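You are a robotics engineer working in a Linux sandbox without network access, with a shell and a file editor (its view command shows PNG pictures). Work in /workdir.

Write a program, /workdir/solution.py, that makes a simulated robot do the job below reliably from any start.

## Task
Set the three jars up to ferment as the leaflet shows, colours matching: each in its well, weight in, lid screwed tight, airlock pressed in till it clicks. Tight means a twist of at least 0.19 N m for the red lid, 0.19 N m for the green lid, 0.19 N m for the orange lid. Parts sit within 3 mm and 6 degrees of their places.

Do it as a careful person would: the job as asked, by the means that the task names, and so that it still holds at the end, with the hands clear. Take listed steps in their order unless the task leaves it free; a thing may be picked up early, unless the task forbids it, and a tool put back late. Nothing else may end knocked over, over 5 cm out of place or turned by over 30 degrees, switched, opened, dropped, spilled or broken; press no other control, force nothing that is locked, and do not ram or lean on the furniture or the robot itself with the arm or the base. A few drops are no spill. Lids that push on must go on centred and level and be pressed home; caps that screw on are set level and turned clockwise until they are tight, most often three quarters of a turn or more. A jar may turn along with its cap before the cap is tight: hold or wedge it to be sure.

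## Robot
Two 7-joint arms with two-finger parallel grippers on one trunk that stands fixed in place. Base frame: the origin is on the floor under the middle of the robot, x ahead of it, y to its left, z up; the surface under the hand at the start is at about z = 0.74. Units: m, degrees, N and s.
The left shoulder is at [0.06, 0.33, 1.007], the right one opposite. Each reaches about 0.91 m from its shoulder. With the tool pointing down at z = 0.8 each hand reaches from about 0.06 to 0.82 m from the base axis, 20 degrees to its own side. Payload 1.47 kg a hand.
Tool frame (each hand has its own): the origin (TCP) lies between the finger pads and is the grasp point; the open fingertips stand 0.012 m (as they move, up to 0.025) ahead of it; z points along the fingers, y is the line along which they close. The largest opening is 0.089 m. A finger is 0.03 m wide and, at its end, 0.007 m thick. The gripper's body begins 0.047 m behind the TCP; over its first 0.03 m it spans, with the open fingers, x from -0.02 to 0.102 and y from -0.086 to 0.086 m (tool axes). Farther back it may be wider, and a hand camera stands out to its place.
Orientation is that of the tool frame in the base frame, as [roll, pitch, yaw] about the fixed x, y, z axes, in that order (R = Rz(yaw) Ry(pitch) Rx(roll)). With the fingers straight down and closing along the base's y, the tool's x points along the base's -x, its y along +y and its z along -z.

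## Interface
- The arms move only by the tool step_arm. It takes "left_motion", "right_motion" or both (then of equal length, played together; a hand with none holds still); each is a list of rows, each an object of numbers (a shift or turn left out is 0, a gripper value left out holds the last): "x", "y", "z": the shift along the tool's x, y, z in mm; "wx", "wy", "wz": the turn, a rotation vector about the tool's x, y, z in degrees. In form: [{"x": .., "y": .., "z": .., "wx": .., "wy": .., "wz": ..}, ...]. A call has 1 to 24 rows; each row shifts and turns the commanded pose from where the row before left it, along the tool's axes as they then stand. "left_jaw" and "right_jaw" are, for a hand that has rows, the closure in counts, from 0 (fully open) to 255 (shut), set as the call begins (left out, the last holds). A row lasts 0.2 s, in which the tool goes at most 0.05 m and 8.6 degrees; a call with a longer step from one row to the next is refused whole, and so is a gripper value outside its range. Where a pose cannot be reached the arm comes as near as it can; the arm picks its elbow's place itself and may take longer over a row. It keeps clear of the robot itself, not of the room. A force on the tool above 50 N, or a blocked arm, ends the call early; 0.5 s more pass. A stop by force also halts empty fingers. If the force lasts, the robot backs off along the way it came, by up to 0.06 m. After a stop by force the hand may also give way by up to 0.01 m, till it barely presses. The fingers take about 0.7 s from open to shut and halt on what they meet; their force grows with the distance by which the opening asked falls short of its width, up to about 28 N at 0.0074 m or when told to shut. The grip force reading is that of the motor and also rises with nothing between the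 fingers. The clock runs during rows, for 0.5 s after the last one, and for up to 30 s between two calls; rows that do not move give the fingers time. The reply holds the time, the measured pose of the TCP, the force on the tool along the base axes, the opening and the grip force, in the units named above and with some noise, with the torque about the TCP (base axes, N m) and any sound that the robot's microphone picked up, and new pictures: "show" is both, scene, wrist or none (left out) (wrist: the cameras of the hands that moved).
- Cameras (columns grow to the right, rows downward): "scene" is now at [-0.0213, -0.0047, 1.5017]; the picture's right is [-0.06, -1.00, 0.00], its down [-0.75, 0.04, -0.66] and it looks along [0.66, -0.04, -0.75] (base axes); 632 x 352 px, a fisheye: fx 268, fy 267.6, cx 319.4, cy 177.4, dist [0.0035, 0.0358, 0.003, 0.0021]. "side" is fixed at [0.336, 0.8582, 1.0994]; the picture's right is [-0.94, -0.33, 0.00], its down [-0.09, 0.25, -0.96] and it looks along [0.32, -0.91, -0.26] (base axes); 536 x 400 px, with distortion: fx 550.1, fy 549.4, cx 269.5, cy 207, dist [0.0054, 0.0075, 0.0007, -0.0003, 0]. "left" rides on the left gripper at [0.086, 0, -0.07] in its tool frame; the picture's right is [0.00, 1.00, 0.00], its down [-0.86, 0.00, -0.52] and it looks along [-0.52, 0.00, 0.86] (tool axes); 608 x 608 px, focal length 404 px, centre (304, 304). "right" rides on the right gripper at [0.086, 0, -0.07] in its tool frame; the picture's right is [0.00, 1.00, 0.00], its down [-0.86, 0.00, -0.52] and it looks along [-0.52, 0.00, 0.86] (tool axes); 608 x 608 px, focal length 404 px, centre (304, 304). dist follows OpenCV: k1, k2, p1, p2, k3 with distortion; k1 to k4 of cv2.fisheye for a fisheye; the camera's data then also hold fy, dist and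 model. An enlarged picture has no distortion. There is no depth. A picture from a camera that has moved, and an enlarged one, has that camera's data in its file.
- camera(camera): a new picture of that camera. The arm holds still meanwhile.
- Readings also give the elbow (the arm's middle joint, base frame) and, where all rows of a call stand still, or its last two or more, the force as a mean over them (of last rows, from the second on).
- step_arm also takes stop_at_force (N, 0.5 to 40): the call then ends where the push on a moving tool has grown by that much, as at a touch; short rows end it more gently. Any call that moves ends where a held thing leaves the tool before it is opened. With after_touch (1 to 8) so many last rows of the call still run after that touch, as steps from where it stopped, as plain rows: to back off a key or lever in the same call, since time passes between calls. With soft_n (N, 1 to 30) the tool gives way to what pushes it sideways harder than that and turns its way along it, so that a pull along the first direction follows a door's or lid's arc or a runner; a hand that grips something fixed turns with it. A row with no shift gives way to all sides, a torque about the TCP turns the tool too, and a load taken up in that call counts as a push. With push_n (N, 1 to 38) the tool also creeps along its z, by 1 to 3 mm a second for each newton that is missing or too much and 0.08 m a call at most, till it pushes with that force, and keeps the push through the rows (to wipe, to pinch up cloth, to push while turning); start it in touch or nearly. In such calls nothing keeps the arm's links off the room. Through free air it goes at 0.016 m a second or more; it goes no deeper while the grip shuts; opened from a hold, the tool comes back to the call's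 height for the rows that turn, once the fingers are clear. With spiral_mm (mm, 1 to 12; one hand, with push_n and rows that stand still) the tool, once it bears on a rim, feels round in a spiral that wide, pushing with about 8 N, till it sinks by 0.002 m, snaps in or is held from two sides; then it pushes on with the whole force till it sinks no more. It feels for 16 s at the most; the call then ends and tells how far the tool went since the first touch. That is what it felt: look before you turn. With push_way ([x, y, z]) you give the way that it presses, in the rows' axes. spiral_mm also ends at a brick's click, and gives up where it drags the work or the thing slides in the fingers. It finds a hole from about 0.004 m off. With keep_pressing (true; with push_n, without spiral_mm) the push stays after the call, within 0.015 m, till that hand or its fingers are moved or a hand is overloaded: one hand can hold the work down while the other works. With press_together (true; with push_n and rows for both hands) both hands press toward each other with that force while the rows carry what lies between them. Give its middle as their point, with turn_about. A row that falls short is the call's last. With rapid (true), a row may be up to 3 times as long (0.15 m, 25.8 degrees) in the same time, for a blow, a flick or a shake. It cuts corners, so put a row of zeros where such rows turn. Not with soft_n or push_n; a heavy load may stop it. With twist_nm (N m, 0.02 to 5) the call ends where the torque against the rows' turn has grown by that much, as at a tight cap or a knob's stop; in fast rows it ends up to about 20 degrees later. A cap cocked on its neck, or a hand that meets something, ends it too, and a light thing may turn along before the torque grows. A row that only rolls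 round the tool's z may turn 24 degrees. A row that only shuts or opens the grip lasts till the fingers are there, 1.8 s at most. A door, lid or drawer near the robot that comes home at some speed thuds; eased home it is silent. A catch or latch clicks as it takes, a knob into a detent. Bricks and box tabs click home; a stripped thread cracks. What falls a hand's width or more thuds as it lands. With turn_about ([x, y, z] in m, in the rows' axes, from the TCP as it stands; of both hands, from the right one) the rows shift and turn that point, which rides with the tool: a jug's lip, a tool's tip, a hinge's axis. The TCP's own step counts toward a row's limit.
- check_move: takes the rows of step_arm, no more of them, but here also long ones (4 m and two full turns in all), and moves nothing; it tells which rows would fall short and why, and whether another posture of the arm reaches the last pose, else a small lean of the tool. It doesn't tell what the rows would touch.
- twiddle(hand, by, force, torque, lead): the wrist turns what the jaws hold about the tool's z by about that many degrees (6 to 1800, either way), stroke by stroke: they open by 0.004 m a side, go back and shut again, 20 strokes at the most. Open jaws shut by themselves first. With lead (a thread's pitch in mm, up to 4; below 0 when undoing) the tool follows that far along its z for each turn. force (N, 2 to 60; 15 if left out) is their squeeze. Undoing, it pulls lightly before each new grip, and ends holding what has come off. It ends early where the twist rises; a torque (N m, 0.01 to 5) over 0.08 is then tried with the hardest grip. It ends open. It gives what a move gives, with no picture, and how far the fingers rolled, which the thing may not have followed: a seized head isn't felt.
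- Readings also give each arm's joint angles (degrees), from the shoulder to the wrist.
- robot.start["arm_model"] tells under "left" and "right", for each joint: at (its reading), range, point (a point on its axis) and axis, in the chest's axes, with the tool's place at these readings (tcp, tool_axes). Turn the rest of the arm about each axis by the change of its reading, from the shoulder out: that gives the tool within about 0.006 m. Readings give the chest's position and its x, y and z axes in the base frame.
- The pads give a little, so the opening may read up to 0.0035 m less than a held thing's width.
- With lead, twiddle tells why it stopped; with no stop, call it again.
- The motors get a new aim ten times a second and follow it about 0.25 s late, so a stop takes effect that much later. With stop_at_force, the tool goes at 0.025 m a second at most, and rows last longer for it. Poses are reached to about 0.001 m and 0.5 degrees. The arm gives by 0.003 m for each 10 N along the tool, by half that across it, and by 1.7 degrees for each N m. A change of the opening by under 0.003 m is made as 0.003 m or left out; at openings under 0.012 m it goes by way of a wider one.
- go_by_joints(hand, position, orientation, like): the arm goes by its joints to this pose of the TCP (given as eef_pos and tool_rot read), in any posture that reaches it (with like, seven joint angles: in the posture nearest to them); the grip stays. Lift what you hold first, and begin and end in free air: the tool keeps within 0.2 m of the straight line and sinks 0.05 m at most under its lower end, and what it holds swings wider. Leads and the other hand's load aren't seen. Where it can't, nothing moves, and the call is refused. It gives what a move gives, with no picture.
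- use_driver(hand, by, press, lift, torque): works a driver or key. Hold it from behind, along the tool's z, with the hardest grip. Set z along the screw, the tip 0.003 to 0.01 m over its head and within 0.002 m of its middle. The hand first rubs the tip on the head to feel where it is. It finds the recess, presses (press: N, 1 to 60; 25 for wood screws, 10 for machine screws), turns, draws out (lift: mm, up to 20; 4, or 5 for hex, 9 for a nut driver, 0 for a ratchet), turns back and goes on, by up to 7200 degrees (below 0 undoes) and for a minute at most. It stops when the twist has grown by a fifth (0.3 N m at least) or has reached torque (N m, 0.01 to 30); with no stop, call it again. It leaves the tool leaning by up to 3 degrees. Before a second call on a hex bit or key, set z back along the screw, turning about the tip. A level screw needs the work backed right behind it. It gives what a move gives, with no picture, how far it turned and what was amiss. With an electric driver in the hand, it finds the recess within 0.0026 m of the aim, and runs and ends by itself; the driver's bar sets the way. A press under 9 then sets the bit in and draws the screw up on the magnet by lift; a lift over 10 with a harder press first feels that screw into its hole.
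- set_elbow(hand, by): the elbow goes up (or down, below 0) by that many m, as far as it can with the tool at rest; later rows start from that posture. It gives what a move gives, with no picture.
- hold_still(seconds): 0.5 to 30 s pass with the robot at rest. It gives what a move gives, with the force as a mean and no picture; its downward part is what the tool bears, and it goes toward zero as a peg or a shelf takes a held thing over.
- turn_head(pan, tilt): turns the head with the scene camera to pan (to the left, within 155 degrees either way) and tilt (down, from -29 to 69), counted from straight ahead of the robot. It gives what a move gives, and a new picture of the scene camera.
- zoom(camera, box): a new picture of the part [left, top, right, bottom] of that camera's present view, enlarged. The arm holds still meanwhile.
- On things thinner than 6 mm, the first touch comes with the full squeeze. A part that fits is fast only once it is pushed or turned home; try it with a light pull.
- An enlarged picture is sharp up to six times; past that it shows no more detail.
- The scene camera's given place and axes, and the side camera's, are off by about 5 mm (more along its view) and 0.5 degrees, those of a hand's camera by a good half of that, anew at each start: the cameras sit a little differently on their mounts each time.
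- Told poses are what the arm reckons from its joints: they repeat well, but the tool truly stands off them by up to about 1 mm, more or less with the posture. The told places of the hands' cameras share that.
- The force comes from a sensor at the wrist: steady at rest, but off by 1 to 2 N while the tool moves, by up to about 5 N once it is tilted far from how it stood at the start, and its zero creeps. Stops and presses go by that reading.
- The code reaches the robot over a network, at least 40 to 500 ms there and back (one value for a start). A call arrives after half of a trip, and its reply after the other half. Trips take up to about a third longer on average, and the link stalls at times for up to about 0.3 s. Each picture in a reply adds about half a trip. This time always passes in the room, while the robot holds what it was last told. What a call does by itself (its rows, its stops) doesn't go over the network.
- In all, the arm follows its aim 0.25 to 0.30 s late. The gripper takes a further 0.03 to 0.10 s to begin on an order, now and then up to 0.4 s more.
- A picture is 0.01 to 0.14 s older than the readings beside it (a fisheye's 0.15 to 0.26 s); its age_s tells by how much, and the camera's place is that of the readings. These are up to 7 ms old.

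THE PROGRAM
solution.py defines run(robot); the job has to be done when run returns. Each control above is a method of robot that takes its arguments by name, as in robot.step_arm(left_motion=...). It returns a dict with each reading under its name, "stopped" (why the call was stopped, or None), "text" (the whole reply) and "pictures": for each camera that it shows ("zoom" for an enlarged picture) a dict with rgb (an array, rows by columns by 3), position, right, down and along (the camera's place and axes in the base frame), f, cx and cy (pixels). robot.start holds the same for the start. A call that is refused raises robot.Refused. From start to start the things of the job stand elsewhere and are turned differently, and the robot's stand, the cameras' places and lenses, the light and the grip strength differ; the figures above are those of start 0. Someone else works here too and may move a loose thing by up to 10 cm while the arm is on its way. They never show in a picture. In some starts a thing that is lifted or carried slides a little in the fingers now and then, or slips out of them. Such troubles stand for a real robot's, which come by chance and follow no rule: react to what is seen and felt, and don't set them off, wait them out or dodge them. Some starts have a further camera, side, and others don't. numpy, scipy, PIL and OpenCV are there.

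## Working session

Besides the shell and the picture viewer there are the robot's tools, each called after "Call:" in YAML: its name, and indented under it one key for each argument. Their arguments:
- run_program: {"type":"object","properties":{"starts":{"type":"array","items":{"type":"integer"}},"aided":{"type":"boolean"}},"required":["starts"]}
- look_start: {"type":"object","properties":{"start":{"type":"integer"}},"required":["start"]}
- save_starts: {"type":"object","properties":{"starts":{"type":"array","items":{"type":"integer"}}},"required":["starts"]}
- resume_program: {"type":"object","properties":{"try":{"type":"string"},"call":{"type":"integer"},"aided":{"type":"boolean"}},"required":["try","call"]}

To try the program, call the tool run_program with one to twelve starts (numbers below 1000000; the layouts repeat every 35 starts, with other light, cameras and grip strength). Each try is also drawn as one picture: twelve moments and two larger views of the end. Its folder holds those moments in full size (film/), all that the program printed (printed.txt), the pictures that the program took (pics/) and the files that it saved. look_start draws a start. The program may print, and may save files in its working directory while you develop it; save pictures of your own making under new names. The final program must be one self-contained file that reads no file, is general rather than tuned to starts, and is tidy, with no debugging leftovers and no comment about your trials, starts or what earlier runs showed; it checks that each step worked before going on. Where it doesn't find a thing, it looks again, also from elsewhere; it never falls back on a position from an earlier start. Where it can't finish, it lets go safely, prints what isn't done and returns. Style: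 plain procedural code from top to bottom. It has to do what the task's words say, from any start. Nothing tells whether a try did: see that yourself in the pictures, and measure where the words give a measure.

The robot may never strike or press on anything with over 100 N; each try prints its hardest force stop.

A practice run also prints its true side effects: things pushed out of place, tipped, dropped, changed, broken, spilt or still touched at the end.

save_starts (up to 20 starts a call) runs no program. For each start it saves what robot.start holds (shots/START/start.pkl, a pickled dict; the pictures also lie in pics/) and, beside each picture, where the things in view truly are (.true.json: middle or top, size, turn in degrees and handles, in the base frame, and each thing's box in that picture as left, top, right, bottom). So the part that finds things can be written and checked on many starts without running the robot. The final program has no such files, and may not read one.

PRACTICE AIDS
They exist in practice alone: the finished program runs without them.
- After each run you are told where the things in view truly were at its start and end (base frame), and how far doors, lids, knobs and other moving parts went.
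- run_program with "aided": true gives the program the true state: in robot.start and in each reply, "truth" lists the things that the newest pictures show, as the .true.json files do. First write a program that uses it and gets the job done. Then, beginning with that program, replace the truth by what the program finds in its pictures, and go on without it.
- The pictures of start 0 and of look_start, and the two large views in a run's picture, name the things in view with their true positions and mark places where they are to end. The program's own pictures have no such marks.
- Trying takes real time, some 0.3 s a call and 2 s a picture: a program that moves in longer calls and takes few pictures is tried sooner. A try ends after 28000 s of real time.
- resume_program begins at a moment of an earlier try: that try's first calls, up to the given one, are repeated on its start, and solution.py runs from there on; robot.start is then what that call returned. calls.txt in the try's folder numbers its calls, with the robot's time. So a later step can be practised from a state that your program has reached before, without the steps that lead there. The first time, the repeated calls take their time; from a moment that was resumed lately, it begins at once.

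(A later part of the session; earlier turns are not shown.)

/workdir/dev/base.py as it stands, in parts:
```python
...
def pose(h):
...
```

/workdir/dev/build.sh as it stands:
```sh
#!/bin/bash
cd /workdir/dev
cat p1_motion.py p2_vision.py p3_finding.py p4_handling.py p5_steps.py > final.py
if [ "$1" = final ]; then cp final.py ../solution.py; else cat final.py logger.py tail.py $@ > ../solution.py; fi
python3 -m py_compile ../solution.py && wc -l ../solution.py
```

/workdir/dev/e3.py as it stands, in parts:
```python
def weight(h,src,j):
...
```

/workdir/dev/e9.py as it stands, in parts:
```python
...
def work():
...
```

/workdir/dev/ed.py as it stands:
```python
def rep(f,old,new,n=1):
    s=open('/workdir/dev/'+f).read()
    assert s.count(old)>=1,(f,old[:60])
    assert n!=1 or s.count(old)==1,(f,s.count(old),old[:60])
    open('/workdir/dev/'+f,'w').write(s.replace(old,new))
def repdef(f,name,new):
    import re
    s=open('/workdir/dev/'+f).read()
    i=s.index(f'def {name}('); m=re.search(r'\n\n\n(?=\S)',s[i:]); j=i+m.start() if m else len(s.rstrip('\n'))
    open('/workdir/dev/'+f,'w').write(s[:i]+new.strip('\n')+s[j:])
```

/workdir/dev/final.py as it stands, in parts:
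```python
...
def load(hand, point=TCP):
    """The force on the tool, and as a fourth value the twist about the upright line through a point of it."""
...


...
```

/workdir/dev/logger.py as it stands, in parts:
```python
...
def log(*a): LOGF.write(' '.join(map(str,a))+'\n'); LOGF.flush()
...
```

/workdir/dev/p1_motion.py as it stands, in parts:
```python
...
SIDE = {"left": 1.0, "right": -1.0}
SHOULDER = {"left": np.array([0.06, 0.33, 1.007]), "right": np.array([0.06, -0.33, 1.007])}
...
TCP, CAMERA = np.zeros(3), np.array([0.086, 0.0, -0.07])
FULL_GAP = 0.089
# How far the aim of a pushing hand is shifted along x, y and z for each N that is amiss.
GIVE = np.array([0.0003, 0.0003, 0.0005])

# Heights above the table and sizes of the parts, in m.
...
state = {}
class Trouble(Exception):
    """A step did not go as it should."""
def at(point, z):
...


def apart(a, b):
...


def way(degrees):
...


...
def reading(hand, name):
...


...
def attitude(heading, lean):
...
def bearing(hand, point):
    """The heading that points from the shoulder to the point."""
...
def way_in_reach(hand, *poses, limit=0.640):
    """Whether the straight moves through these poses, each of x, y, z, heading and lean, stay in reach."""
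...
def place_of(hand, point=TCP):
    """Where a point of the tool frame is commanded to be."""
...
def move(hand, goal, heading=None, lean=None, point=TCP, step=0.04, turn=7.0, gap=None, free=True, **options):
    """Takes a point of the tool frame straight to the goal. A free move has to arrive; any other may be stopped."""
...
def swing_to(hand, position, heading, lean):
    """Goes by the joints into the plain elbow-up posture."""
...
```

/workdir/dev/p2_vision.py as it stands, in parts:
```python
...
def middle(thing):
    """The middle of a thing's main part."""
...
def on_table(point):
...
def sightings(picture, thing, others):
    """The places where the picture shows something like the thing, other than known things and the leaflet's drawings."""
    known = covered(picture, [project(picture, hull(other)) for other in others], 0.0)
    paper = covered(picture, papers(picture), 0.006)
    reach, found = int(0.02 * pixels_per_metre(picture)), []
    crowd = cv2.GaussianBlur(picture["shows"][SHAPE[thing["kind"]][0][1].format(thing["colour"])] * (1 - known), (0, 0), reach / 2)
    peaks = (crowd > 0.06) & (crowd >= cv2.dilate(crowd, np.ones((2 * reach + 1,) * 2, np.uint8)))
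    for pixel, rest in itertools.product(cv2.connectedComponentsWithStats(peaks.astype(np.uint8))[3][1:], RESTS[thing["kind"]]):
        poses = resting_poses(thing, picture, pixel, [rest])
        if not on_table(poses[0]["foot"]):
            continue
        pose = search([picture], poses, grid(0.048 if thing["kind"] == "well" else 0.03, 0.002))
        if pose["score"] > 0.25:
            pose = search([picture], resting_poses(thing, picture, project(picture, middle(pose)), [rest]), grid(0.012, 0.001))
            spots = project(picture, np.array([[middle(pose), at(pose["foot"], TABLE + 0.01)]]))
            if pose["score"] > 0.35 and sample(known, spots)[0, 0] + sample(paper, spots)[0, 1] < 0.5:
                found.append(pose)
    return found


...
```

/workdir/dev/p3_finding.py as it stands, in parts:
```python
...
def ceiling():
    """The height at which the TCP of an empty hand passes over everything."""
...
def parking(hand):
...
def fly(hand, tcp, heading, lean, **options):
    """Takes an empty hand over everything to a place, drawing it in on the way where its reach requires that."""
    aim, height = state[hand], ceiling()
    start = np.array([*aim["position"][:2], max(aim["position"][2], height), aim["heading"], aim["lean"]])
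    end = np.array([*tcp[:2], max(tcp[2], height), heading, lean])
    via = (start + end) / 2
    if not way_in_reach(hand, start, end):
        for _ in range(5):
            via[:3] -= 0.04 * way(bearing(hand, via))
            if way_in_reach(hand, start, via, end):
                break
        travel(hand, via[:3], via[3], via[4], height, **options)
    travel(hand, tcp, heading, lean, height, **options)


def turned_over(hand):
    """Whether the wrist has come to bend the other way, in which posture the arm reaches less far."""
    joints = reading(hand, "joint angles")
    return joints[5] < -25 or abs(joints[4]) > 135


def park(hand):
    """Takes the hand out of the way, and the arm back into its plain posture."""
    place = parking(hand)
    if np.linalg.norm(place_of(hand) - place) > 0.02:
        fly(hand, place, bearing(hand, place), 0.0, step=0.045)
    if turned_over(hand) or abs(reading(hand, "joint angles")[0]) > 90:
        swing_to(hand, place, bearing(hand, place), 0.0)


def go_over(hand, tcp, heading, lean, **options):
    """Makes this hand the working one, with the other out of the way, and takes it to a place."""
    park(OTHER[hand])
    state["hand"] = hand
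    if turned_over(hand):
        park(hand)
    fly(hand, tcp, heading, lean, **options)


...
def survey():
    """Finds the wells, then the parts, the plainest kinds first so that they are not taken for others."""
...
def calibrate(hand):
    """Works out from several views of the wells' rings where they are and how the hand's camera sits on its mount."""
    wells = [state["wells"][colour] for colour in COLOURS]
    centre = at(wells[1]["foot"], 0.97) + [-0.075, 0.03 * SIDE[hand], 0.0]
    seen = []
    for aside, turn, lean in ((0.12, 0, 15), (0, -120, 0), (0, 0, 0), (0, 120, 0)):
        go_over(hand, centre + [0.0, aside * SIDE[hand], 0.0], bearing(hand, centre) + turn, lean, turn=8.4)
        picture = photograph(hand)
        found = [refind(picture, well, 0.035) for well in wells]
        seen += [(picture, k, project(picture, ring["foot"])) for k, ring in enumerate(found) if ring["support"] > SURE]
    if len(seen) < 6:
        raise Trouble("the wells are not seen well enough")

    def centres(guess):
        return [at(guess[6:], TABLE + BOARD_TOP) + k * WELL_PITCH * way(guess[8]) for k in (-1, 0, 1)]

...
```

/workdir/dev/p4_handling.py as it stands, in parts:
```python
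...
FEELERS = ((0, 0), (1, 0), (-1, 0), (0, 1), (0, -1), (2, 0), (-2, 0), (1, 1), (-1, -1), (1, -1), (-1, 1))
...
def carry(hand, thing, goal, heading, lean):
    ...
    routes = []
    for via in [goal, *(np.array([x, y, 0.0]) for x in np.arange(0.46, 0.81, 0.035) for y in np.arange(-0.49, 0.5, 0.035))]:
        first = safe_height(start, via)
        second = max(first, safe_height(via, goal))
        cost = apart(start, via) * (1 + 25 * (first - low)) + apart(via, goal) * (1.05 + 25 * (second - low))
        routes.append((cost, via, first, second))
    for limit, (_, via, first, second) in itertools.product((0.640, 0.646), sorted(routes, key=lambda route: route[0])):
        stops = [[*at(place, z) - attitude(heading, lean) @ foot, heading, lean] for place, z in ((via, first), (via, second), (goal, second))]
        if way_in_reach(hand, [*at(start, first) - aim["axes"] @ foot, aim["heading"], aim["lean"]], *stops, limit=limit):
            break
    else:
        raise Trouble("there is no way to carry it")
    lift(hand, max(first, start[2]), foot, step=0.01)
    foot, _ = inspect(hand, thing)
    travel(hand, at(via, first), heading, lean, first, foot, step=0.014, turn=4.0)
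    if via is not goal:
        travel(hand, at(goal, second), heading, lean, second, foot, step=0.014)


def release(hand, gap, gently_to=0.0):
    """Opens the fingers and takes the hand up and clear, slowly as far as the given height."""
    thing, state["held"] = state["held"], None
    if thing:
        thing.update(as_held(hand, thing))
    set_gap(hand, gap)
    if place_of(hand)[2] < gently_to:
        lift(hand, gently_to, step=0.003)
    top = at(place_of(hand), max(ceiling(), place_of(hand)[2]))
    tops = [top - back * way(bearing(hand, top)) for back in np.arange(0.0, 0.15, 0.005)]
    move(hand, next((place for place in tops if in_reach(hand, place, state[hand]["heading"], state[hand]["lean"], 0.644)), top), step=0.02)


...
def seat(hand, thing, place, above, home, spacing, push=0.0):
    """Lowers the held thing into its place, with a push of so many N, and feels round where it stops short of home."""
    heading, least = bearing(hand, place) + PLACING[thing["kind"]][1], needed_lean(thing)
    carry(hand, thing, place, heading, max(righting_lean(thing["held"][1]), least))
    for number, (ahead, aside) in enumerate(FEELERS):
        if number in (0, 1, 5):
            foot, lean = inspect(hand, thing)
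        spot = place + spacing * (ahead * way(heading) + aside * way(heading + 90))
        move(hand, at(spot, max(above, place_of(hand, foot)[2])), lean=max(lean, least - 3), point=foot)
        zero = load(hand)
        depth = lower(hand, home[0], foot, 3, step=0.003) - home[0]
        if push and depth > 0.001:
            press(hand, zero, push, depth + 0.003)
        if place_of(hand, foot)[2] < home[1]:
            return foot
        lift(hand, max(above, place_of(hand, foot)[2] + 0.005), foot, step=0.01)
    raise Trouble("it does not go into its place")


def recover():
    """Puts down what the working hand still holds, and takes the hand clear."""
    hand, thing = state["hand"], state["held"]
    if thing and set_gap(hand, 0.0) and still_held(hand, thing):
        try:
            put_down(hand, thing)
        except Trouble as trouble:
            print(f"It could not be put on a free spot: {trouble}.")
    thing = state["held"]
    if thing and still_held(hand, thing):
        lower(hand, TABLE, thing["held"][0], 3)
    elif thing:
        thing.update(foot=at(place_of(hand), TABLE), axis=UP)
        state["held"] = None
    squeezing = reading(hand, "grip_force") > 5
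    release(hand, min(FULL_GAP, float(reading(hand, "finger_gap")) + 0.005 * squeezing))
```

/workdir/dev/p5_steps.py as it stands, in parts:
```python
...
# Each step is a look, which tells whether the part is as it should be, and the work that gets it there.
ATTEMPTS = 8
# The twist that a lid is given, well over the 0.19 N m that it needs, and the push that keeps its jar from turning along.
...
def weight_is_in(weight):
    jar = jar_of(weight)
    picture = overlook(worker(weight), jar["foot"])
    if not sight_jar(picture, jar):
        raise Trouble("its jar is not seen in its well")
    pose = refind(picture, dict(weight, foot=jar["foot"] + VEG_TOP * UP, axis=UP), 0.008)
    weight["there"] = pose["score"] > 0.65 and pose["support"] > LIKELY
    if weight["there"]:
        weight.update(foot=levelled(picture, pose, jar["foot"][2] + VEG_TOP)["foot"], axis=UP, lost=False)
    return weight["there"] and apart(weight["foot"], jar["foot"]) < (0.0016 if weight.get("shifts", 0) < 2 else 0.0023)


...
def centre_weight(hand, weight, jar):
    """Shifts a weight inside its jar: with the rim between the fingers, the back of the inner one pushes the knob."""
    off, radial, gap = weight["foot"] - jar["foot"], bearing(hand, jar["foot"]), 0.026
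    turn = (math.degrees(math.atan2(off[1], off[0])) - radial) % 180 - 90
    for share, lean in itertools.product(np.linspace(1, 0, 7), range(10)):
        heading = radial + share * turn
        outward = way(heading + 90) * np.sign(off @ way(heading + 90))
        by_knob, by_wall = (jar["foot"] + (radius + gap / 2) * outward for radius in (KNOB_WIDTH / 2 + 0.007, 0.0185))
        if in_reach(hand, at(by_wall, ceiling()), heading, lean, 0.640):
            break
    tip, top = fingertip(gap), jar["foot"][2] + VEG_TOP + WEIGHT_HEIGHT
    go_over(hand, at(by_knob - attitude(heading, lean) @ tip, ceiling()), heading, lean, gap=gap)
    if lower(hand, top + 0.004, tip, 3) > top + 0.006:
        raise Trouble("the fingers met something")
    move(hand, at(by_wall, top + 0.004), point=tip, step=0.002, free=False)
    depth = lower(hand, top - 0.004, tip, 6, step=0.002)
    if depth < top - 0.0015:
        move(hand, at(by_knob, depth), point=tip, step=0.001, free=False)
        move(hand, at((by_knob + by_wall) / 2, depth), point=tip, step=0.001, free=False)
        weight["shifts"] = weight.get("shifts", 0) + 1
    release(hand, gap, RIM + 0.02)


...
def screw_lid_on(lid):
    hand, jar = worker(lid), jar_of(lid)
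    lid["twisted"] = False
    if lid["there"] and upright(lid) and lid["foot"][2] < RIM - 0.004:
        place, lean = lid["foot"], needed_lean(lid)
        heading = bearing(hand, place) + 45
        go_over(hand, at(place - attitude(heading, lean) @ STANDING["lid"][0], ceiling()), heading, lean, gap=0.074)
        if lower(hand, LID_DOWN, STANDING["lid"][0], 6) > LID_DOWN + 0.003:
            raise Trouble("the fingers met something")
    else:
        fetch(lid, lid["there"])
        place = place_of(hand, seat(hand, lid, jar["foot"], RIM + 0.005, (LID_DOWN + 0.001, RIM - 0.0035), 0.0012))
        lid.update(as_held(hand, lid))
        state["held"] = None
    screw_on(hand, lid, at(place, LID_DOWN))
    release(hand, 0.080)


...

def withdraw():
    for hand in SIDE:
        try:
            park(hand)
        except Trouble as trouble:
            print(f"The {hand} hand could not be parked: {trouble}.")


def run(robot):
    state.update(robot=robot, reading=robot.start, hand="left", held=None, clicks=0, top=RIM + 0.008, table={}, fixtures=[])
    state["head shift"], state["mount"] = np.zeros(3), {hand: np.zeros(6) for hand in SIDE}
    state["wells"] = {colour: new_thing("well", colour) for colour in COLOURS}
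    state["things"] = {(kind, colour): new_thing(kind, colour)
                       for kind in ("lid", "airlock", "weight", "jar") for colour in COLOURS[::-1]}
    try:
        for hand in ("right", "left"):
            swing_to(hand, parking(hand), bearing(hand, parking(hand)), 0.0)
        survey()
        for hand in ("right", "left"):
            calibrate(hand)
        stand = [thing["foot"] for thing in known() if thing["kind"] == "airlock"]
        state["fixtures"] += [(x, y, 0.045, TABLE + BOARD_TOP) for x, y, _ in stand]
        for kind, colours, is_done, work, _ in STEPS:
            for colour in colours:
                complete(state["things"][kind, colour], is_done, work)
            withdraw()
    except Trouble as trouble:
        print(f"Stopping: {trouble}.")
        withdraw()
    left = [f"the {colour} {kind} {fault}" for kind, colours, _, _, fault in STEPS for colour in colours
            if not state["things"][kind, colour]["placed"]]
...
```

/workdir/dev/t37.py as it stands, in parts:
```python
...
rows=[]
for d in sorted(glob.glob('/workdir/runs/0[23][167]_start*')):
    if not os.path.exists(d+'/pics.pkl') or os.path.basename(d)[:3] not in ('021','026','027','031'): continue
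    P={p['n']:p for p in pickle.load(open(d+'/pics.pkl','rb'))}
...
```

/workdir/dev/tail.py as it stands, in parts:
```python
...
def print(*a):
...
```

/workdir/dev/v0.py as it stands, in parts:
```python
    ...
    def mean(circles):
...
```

```bash
cd /workdir/dev; python3 - <<'E'
from ed import *
repdef('p1_motion.py','in_reach','''
def stretch(hand, tcp, heading, lean):
    """How far the wrist is from the shoulder."""
    z = attitude(heading, lean)[:, 2]
    to_shoulder = SHOULDER[hand] - (tcp - 0.247 * z)
    along = to_shoulder @ z
    return math.hypot(along, np.linalg.norm(to_shoulder - along * z) - 0.076)


def in_reach(hand, tcp, heading, lean, limit=0.630):
    return FOLDED <= stretch(hand, tcp, heading, lean) <= limit
''')
repdef('p1_motion.py','way_in_reach','''
def stretches(hand, *poses):
    """The stretches along the straight moves through these poses, each of x, y, z, heading and lean."""
    between = np.concatenate([np.linspace(first, second, 8)[1:] for first, second in zip(poses, poses[1:])])
    return [stretch(hand, pose[:3], pose[3], pose[4]) for pose in between]


def drawn_in(hand, tcp, heading, lean, limit):
    """The place, moved toward the shoulder as far as the arm's reach requires."""
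    places = [tcp - back * way(bearing(hand, tcp)) for back in np.arange(0.0, 0.15, 0.005)]
    return next((place for place in places if stretch(hand, place, heading, lean) <= limit), tcp)
''')
rep('p1_motion.py','''FULL_GAP = 0.089
''','''FULL_GAP = 0.089
# The least distance from the wrist to the shoulder at which the arm still moves freely.
FOLDED = 0.185
''')
rep('p2_vision.py','on_table(poses[0]["foot"])','on_table(middle(poses[0]))')
rep('p3_finding.py','if not way_in_reach(hand, start, end):','if max(stretches(hand, start, end)) > 0.640:')
rep('p3_finding.py','if way_in_reach(hand, start, via, end):','if max(stretches(hand, start, via, end)) <= 0.640:')
repdef('p3_finding.py','turned_over','''
def awkward(hand):
    """Whether the shoulder, the elbow or the wrist has come to bend the other way, so that the arm reaches less."""
    joints = reading(hand, "joint angles")
    return abs(joints[0]) > 90 or joints[3] < 20 or abs(joints[4]) > 135 or joints[5] < -25


def within_span(hand, place, z, most):
    """The point at this height over a place, moved to where the hand can stand well from the shoulder."""
    return at(SHOULDER[hand], z) + np.clip(apart(SHOULDER[hand], place), 0.32, most) * way(bearing(hand, place))


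def unlock(hand):
    """Frees an arm that is at the end of a joint: it goes into its plain posture, high over where its hand is."""
    place = within_span(hand, place_of(hand), 1.05, 0.6)
    swing_to(hand, place, bearing(hand, place), 0.0)
''')
repdef('p3_finding.py','park','''
def park(hand):
    """Takes the hand out of the way, and the arm back into its plain posture."""
    place = parking(hand)
    if np.linalg.norm(place_of(hand) - place) > 0.02:
        try:
            fly(hand, place, bearing(hand, place), 0.0, step=0.045)
        except Trouble:
            unlock(hand)
            fly(hand, place, bearing(hand, place), 0.0, step=0.045)
    if awkward(hand):
        swing_to(hand, place, bearing(hand, place), 0.0)
''')
rep('p3_finding.py','    if turned_over(hand):\n','    if awkward(hand):\n')
rep('p3_finding.py','''    heading = bearing(hand, place)
    tcp = at(SHOULDER[hand], ceiling()) + min(apart(SHOULDER[hand], place), 0.78) * way(heading) + aside * way(heading + 90)
''','''    tcp = within_span(hand, place, ceiling(), 0.78) + aside * way(bearing(hand, place) + 90)
''')
rep('p3_finding.py','''    for aside, turn, lean in ((0.12, 0, 15), (0, -120, 0), (0, 0, 0), (0, 120, 0)):
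        go_over(hand, centre + [0.0, aside * SIDE[hand], 0.0], bearing(hand, centre) + turn, lean, turn=8.4)
''','''    for aside, turn, lean in ((0.12, 0, 15), (0, -120, 0), (0, 0, 6), (0, 120, 0)):
        heading = bearing(hand, centre) + turn
        go_over(hand, drawn_in(hand, centre + [0.0, aside * SIDE[hand], 0.0], heading, lean, 0.625), heading, lean, turn=8.4)
''')
rep('p4_handling.py','''        if way_in_reach(hand, [*at(start, first) - aim["axes"] @ foot, aim["heading"], aim["lean"]], *stops, limit=limit):
            break
''','''        along = stretches(hand, [*at(start, first) - aim["axes"] @ foot, aim["heading"], aim["lean"]], *stops)
        if min(along) >= FOLDED - 0.015 and max(along) <= limit:
            break
''')
rep('p4_handling.py','''    tops = [top - back * way(bearing(hand, top)) for back in np.arange(0.0, 0.15, 0.005)]
    move(hand, next((place for place in tops if in_reach(hand, place, state[hand]["heading"], state[hand]["lean"], 0.644)), top), step=0.02)
''','''    move(hand, drawn_in(hand, top, state[hand]["heading"], state[hand]["lean"], 0.644), step=0.02)
''')
rep('p4_handling.py','''    for number, (ahead, aside) in enumerate(FEELERS):
''','''    if abs(reading(hand, "joint angles")[0]) > 150:
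        raise Trouble("the shoulder is too near the end of its range")
    for number, (ahead, aside) in enumerate(FEELERS):
''')
rep('p4_handling.py','''    release(hand, min(FULL_GAP, float(reading(hand, "finger_gap")) + 0.005 * squeezing))''','''    try:
        release(hand, min(FULL_GAP, float(reading(hand, "finger_gap")) + 0.005 * squeezing))
    except Trouble:
        unlock(hand)''')
rep('p5_steps.py','''def withdraw():''','''def prepare(work, *given):
    """Does a piece of the preparation, and starts it anew after a trouble."""
    for _ in range(2):
        try:
            return work(*given)
        except Trouble as trouble:
            print(f"Starting this anew: {trouble}.")
            withdraw()
    return work(*given)


def withdraw():''')
rep('p5_steps.py','''        survey()
        for hand in ("right", "left"):
            calibrate(hand)
''','''        prepare(survey)
        for hand in ("right", "left"):
            prepare(calibrate, hand)
''')
E
grep -n 'way_in_reach\|turned_over' p*.py t32.py drops.py logger.py adopt.py; cat > /tmp/ws.py <<'E'
import re
s=open('/workdir/dev/t37.py').read()
s=s.replace("glob.glob('/workdir/runs/0[23][167]_start*')","glob.glob('/workdir/runs/0*_start*')").replace("not in ('021','026','027','031')","not in sys.argv[1:]")
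open('/workdir/dev/t37.py','w').write(s)
E
python3 /tmp/ws.py; python3 t37.py 034
```

```text
1.5 034_start86 red -11.0 1.0 [0.1, 7.2, 5.9, 5.4, 6.5, 4.6, 1.9] lat 3.8 1.0->1.0
1.4 034_start110 green -2.0 0.0 [0.3, 6.2, 7.3, 6.5, 6.0, 5.9, 5.5] lat 4.9 1.0->2.2
1.4 034_start124 green -6.0 1.0 [0.5, 5.3, 6.6, 6.4, 5.8, 3.6, 5.3] lat 4.2 0.0->1.4
1.4 034_start117 red -4.0 0.0 [0.6, 6.2, 5.5, 5.5, 4.7, 3.9, 3.9] lat 3.9 1.0->2.2
1.2 034_start117 green -9.0 2.0 [0.3, 5.4, 6.8, 5.9, 4.7, 4.2, 6.3] lat 4.4 1.4->2.0
1.2 034_start105 orange -10.0 0.0 [0.3, 6.7, 6.6, 4.8, 7.0, 3.2, 2.8] lat 3.8 1.0->1.4
1.1 034_start71 green -3.0 1.0 [0.4, 8.7, 6.2, 7.9, 6.4, 4.0, 5.0] lat 5.0 2.2->1.4
1.0 034_start71 red -4.0 -1.0 [0.4, 5.6, 5.7, 3.9, 5.7, 4.8, 3.7] lat 3.5 2.0->3.0
1.0 034_start71 orange -4.0 1.0 [0.5, 6.9, 6.6, 8.3, 7.1, 5.1, 3.8] lat 4.7 2.0->1.0
1.0 034_start86 orange 0.0 0.0 [0.4, 6.6, 6.5, 9.4, 7.3, 7.0, 4.2] lat 3.8 1.0->0.0
1.0 034_start124 red -10.0 0.0 [0.3, 4.5, 5.0, 5.6, 3.6, 4.1, 5.4] lat 2.7 0.0->1.0
1.0 034_start124 orange -1.0 0.0 [0.2, 6.9, 7.2, 4.8, 5.4, 5.3, 5.7] lat 3.9 0.0->1.0
0.4 034_start76 orange -16.0 1.0 [0.3, 6.6, 6.1, 6.9, 6.1, 4.3, -0.3] lat 4.4 1.4->1.4
0.2 034_start110 red -10.0 0.0 [0.4, 5.4, 4.8, 5.9, 4.7, 3.6, 4.2] lat 3.2 1.0->1.0
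0.1 034_start105 red -4.0 0.0 [0.7, 7.5, 6.2, 6.4, 5.9, 3.8, 5.6] lat 3.7 1.4->1.4
0.1 034_start110 orange -3.0 0.0 [-0.2, 8.4, 7.0, 7.2, 7.2, 4.7, 5.2] lat 3.8 1.4->1.4
0.0 034_start86 green -2.0 0.0 [0.3, 6.1, 6.3, 6.5, 5.4, 5.4, 5.5] lat 4.1 1.0->1.0
0.0 034_start117 orange -2.0 0.0 [0.4, 6.4, 4.5, 7.6, 6.8, 5.8, 6.6] lat 3.6 1.0->1.0
0.0 034_start76 green -2.0 1.0 [0.4, 6.1, 5.8, 5.8, 4.5, 4.1, 6.7] lat 3.5 0.0->0.0
0.0 034_start105 green -4.0 1.0 [0.1, 6.4, 6.8, 5.9, 5.0, 4.0, 4.4] lat 3.1 0.0->0.0
21 rms/axis 0.6592079144180455
minFz 0.19 [0.1 0.3 0.5]
last -0.22 [2.8 5.  6.3]
lat 0.32 [3.1 3.8 4.7]
n nan [7. 7. 7.]
dyaw 0.16 [ 2.  4. 10.]
before 0.8451542547285167 after 1.0235326314383049
numpy/lib/_function_base_impl.py:3065: RuntimeWarning: invalid value encountered in divide
  c /= stddev[:, None]
numpy/lib/_function_base_impl.py:3066: RuntimeWarning: invalid value encountered in divide
  c /= stddev[None, :]
```

```bash
cd /workdir/dev; cat > t38.py <<'E'
import sys,pickle,glob,re,numpy as np,os
np.set_printoptions(precision=2,suppress=True)
JN={'red':'beet jar','green':'bean jar','orange':'carrot jar'}
R=[]
for d in sorted(glob.glob('/workdir/runs/0*_start*')):
    if not os.path.exists(d+'/pics.pkl') or os.path.basename(d)[:3] not in sys.argv[1:]: continue
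    PL=pickle.load(open(d+'/pics.pkl','rb')); P={p['n']:p for p in PL}
    def off(n,c):
        T=P[n]['truth']; j=[t for t in T if t['name']==JN[c]]
        if not j: return None
        j=j[0]; w=[w for w in T if 'weight' in w['name'] and np.hypot(*(np.array(w['centre'])-j['centre'])[:2])<0.012]
        return w and [(np.array(w[0]['centre'])-j['centre'])[:2]*1e3]
    n=None; seq={c:[] for c in JN}; marks={c:{} for c in JN}
    for l in open(d+'/log.txt'):
        if l.startswith('  PIC'): n=int(l.split()[1])
        m=re.match(r'  refind (\w+) mouth \[\s*(\S+)\s+(\S+)',l)
        if m: mouth=np.array([float(m[2]),float(m[3])])
        m=re.match(r'# LOOK weight_is_in (\w+) (\w+) weight \[\s*(\S+)\s+(\S+)',l)
        if m:
            c=m[2]; k=[q for q in PL if q['n']>n]
            if not k: continue
            est=(np.array([float(m[3]),float(m[4])])-k[0]['things']['jar',c]['foot'][:2])*1e3
            o=off(n,c); seq[c].append((est,o and o[0]))
        m=re.match(r'# LOOK (lid_is_tight|airlock_is_home) (\w+) (\w+)',l)
        if m:
            o=off(n,m[3])
            if o: marks[m[3]].setdefault(m[1]+m[2],o[0])
    for c in JN:
        if seq[c] and seq[c][-1][1] is not None: R.append((os.path.basename(d),c,seq[c],marks[c]))
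print(len(R),'looks',np.bincount([len(r[2]) for r in R]))
for c in JN:
    S=[r for r in R if r[1]==c]
    E=np.array([r[2][-1][0] for r in S]); T=np.array([r[2][-1][1] for r in S]); F=np.array([r[2][0][0] for r in S])
    print(c,'first est',F.mean(0),F.std(0),'last est',E.mean(0),E.std(0),'true',T.mean(0),T.std(0),'err',(E-T).mean(0),(E-T).std(0))
    for key in ('lid_is_tightFalse','lid_is_tightTrue','airlock_is_homeTrue'):
        M=np.array([r[3][key] for r in S if key in r[3]]); print('   ',key,len(M),M.mean(0),np.sqrt((M**2).mean()).round(2),np.sort(np.hypot(*M.T))[-5:])
print('last est',np.sort([np.hypot(*r[2][-1][0]) for r in R]))
for r in R:
    if len(r[2])>1: print(r[0],r[1],[e for e,_ in r[2]])
E
python3 t38.py 021 026 027 031 034
```

```text
128 looks [ 0 94 25  7  1  1]
red first est [ 0.26 -0.35] [0.84 1.03] last est [ 0.19 -0.25] [0.58 0.74] true [ 0.26 -0.26] [0.61 0.81] err [-0.07  0.01] [0.44 0.42]
    lid_is_tightFalse 42 [ 0.26 -0.26] 0.77 [1.41 1.41 2.   2.   2.24]
    lid_is_tightTrue 41 [ 0.24 -0.34] 0.95 [2.24 2.24 2.24 2.83 3.  ]
    airlock_is_homeTrue 34 [ 0.18 -0.47] 0.97 [2.24 2.24 2.24 2.83 3.  ]
green first est [0.44 0.25] [1.04 0.88] last est [0.23 0.09] [0.6  0.67] true [0.28 0.21] [0.69 0.85] err [-0.05 -0.12] [0.4  0.51]
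    lid_is_tightFalse 41 [0.37 0.15] 0.82 [1.41 1.41 2.   2.24 2.24]
    lid_is_tightTrue 36 [ 0.42 -0.08] 0.99 [2.   2.   2.24 2.24 3.61]
    airlock_is_homeTrue 28 [0.46 0.07] 0.95 [1.41 2.   2.24 2.24 2.83]
orange first est [0.46 0.12] [0.68 0.97] last est [0.4  0.19] [0.58 0.53] true [0.4  0.38] [0.69 0.75] err [-0.01 -0.19] [0.4  0.38]
    lid_is_tightFalse 36 [0.56 0.28] 0.88 [2.   2.   2.24 2.24 2.24]
    lid_is_tightTrue 36 [0.39 0.03] 0.98 [2.   2.24 2.24 2.24 3.16]
    airlock_is_homeTrue 24 [-0.04  0.04] 1.0 [1.41 2.24 2.24 2.24 3.16]
last est [0.05 0.07 0.08 0.1  0.15 0.15 0.17 0.18 0.22 0.23 0.25 0.26 0.26 0.26
 0.28 0.29 0.29 0.3  0.31 0.33 0.34 0.36 0.37 0.37 0.37 0.39 0.4  0.41
 0.42 0.42 0.43 0.43 0.44 0.44 0.45 0.46 0.46 0.47 0.47 0.49 0.49 0.51
 0.51 0.53 0.54 0.61 0.67 0.68 0.69 0.69 0.69 0.7  0.72 0.72 0.72 0.75
 0.76 0.76 0.77 0.77 0.79 0.82 0.83 0.83 0.84 0.84 0.85 0.85 0.86 0.87
 0.87 0.89 0.9  0.94 0.95 0.95 0.95 0.97 0.99 1.   1.02 1.02 1.03 1.05
 1.07 1.08 1.08 1.11 1.11 1.12 1.12 1.12 1.13 1.14 1.14 1.14 1.15 1.15
 1.16 1.18 1.18 1.18 1.2  1.22 1.23 1.24 1.26 1.28 1.28 1.29 1.29 1.3
 1.33 1.35 1.35 1.36 1.43 1.47 1.48 1.48 1.55 1.55 1.59 1.61 1.76 1.91
 1.92 2.18]
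021_start36 orange [array([0.93, 2.15]), array([0.62, 0.45])]
021_start41 red [array([-1.29,  1.07]), array([-0.13,  0.13])]
021_start42 orange [array([ 0.78, -1.9 ]), array([-0.57,  0.92])]
026_start48 green [array([1.68, 1.52]), array([-0.52,  1.06])]
026_start49 green [array([ 1.76, -1.28]), array([-0.73, -0.6 ])]
026_start49 orange [array([2.26, 0.2 ]), array([0.77, 0.32])]
026_start77 red [array([1.85, 1.12]), array([1.13, 1.87])]
026_start89 red [array([-1.13, -1.86]), array([-0.28, -0.91])]
027_start12 green [array([2.23, 0.46]), array([ 1.19, -1.27]), array([1.19, 1.5 ])]
027_start35 red [array([ 0.78, -2.02]), array([-1.88, -2.28]), array([-0.6 , -1.65])]
027_start40 red [array([ 1.4 , -1.25]), array([-0.47, -3.51]), array([ 0.27, -0.66])]
027_start40 orange [array([-0.92,  1.8 ]), array([0.9 , 0.67])]
027_start43 green [array([-1.55,  1.76]), array([-0.36,  1.92]), array([0.22, 3.38]), array([0.41, 3.45]), array([-0.69,  0.48])]
027_start48 green [array([-1.47,  1.98]), array([-0.13,  0.76])]
027_start48 orange [array([1.07, 2.04]), array([ 0.05, -0.05])]
027_start77 red [array([1.88, 2.18]), array([-0.34, -0.13])]
027_start89 red [array([-1.03, -1.6 ]), array([-0.9 ,  0.31])]
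031_start72 orange [array([ 0.85, -3.01]), array([ 0.08, -0.14])]
031_start73 red [array([-0.08, -2.84]), array([ 0.65, -0.86])]
031_start73 green [array([ 2.43, -1.51]), array([-0.53, -1.1 ])]
031_start73 orange [array([-0.56, -1.94]), array([-0.08,  0.27])]
031_start74 green [array([1.33, 1.9 ]), array([-0.76,  1.01])]
031_start76 red [array([-0.91, -1.88]), array([-3.23, -1.82]), array([-0.76, -1.06])]
031_start79 green [array([1.93, 0.57]), array([2.61, 1.42]), array([-0.94,  2.55]), array([ 0.61, -0.45])]
031_start80 green [array([-1.76, -0.01]), array([-1.  ,  0.22])]
031_start81 red [array([ 0.54, -2.42]), array([-1.3 , -1.05]), array([ 0.84, -0.01])]
031_start81 green [array([1.54, 0.91]), array([ 0.45, -0.41])]
031_start86 green [array([0.3 , 1.73]), array([0.6 , 1.14])]
034_start113 green [array([-0.42,  1.98]), array([0.03, 0.29])]
034_start117 green [array([ 1.66, -0.38]), array([ 0.19, -1.54])]
034_start124 green [array([ 0.84, -1.5 ]), array([ 0.17, -0.67])]
034_start71 red [array([2.17, 0.63]), array([ 0.86, -1.34]), array([-0.75, -1.76])]
034_start76 green [array([-2.63,  0.49]), array([-0.1 , -0.02])]
034_start86 red [array([-1.73, -0.82]), array([-0.08, -1.67]), array([-0.01, -0.3 ])]
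```

```bash
cd /workdir/dev; python3 - <<'E'
from ed import *
rep('p5_steps.py','''(0.0016 if weight.get("shifts", 0) < 2 else 0.0023)''','''min(0.0013 + 0.0002 * weight.get("shifts", 0), 0.0023)''')
rep('p5_steps.py','ATTEMPTS = 8','ATTEMPTS = 10')
E
./build.sh
```

```text
1478 ../solution.py
```

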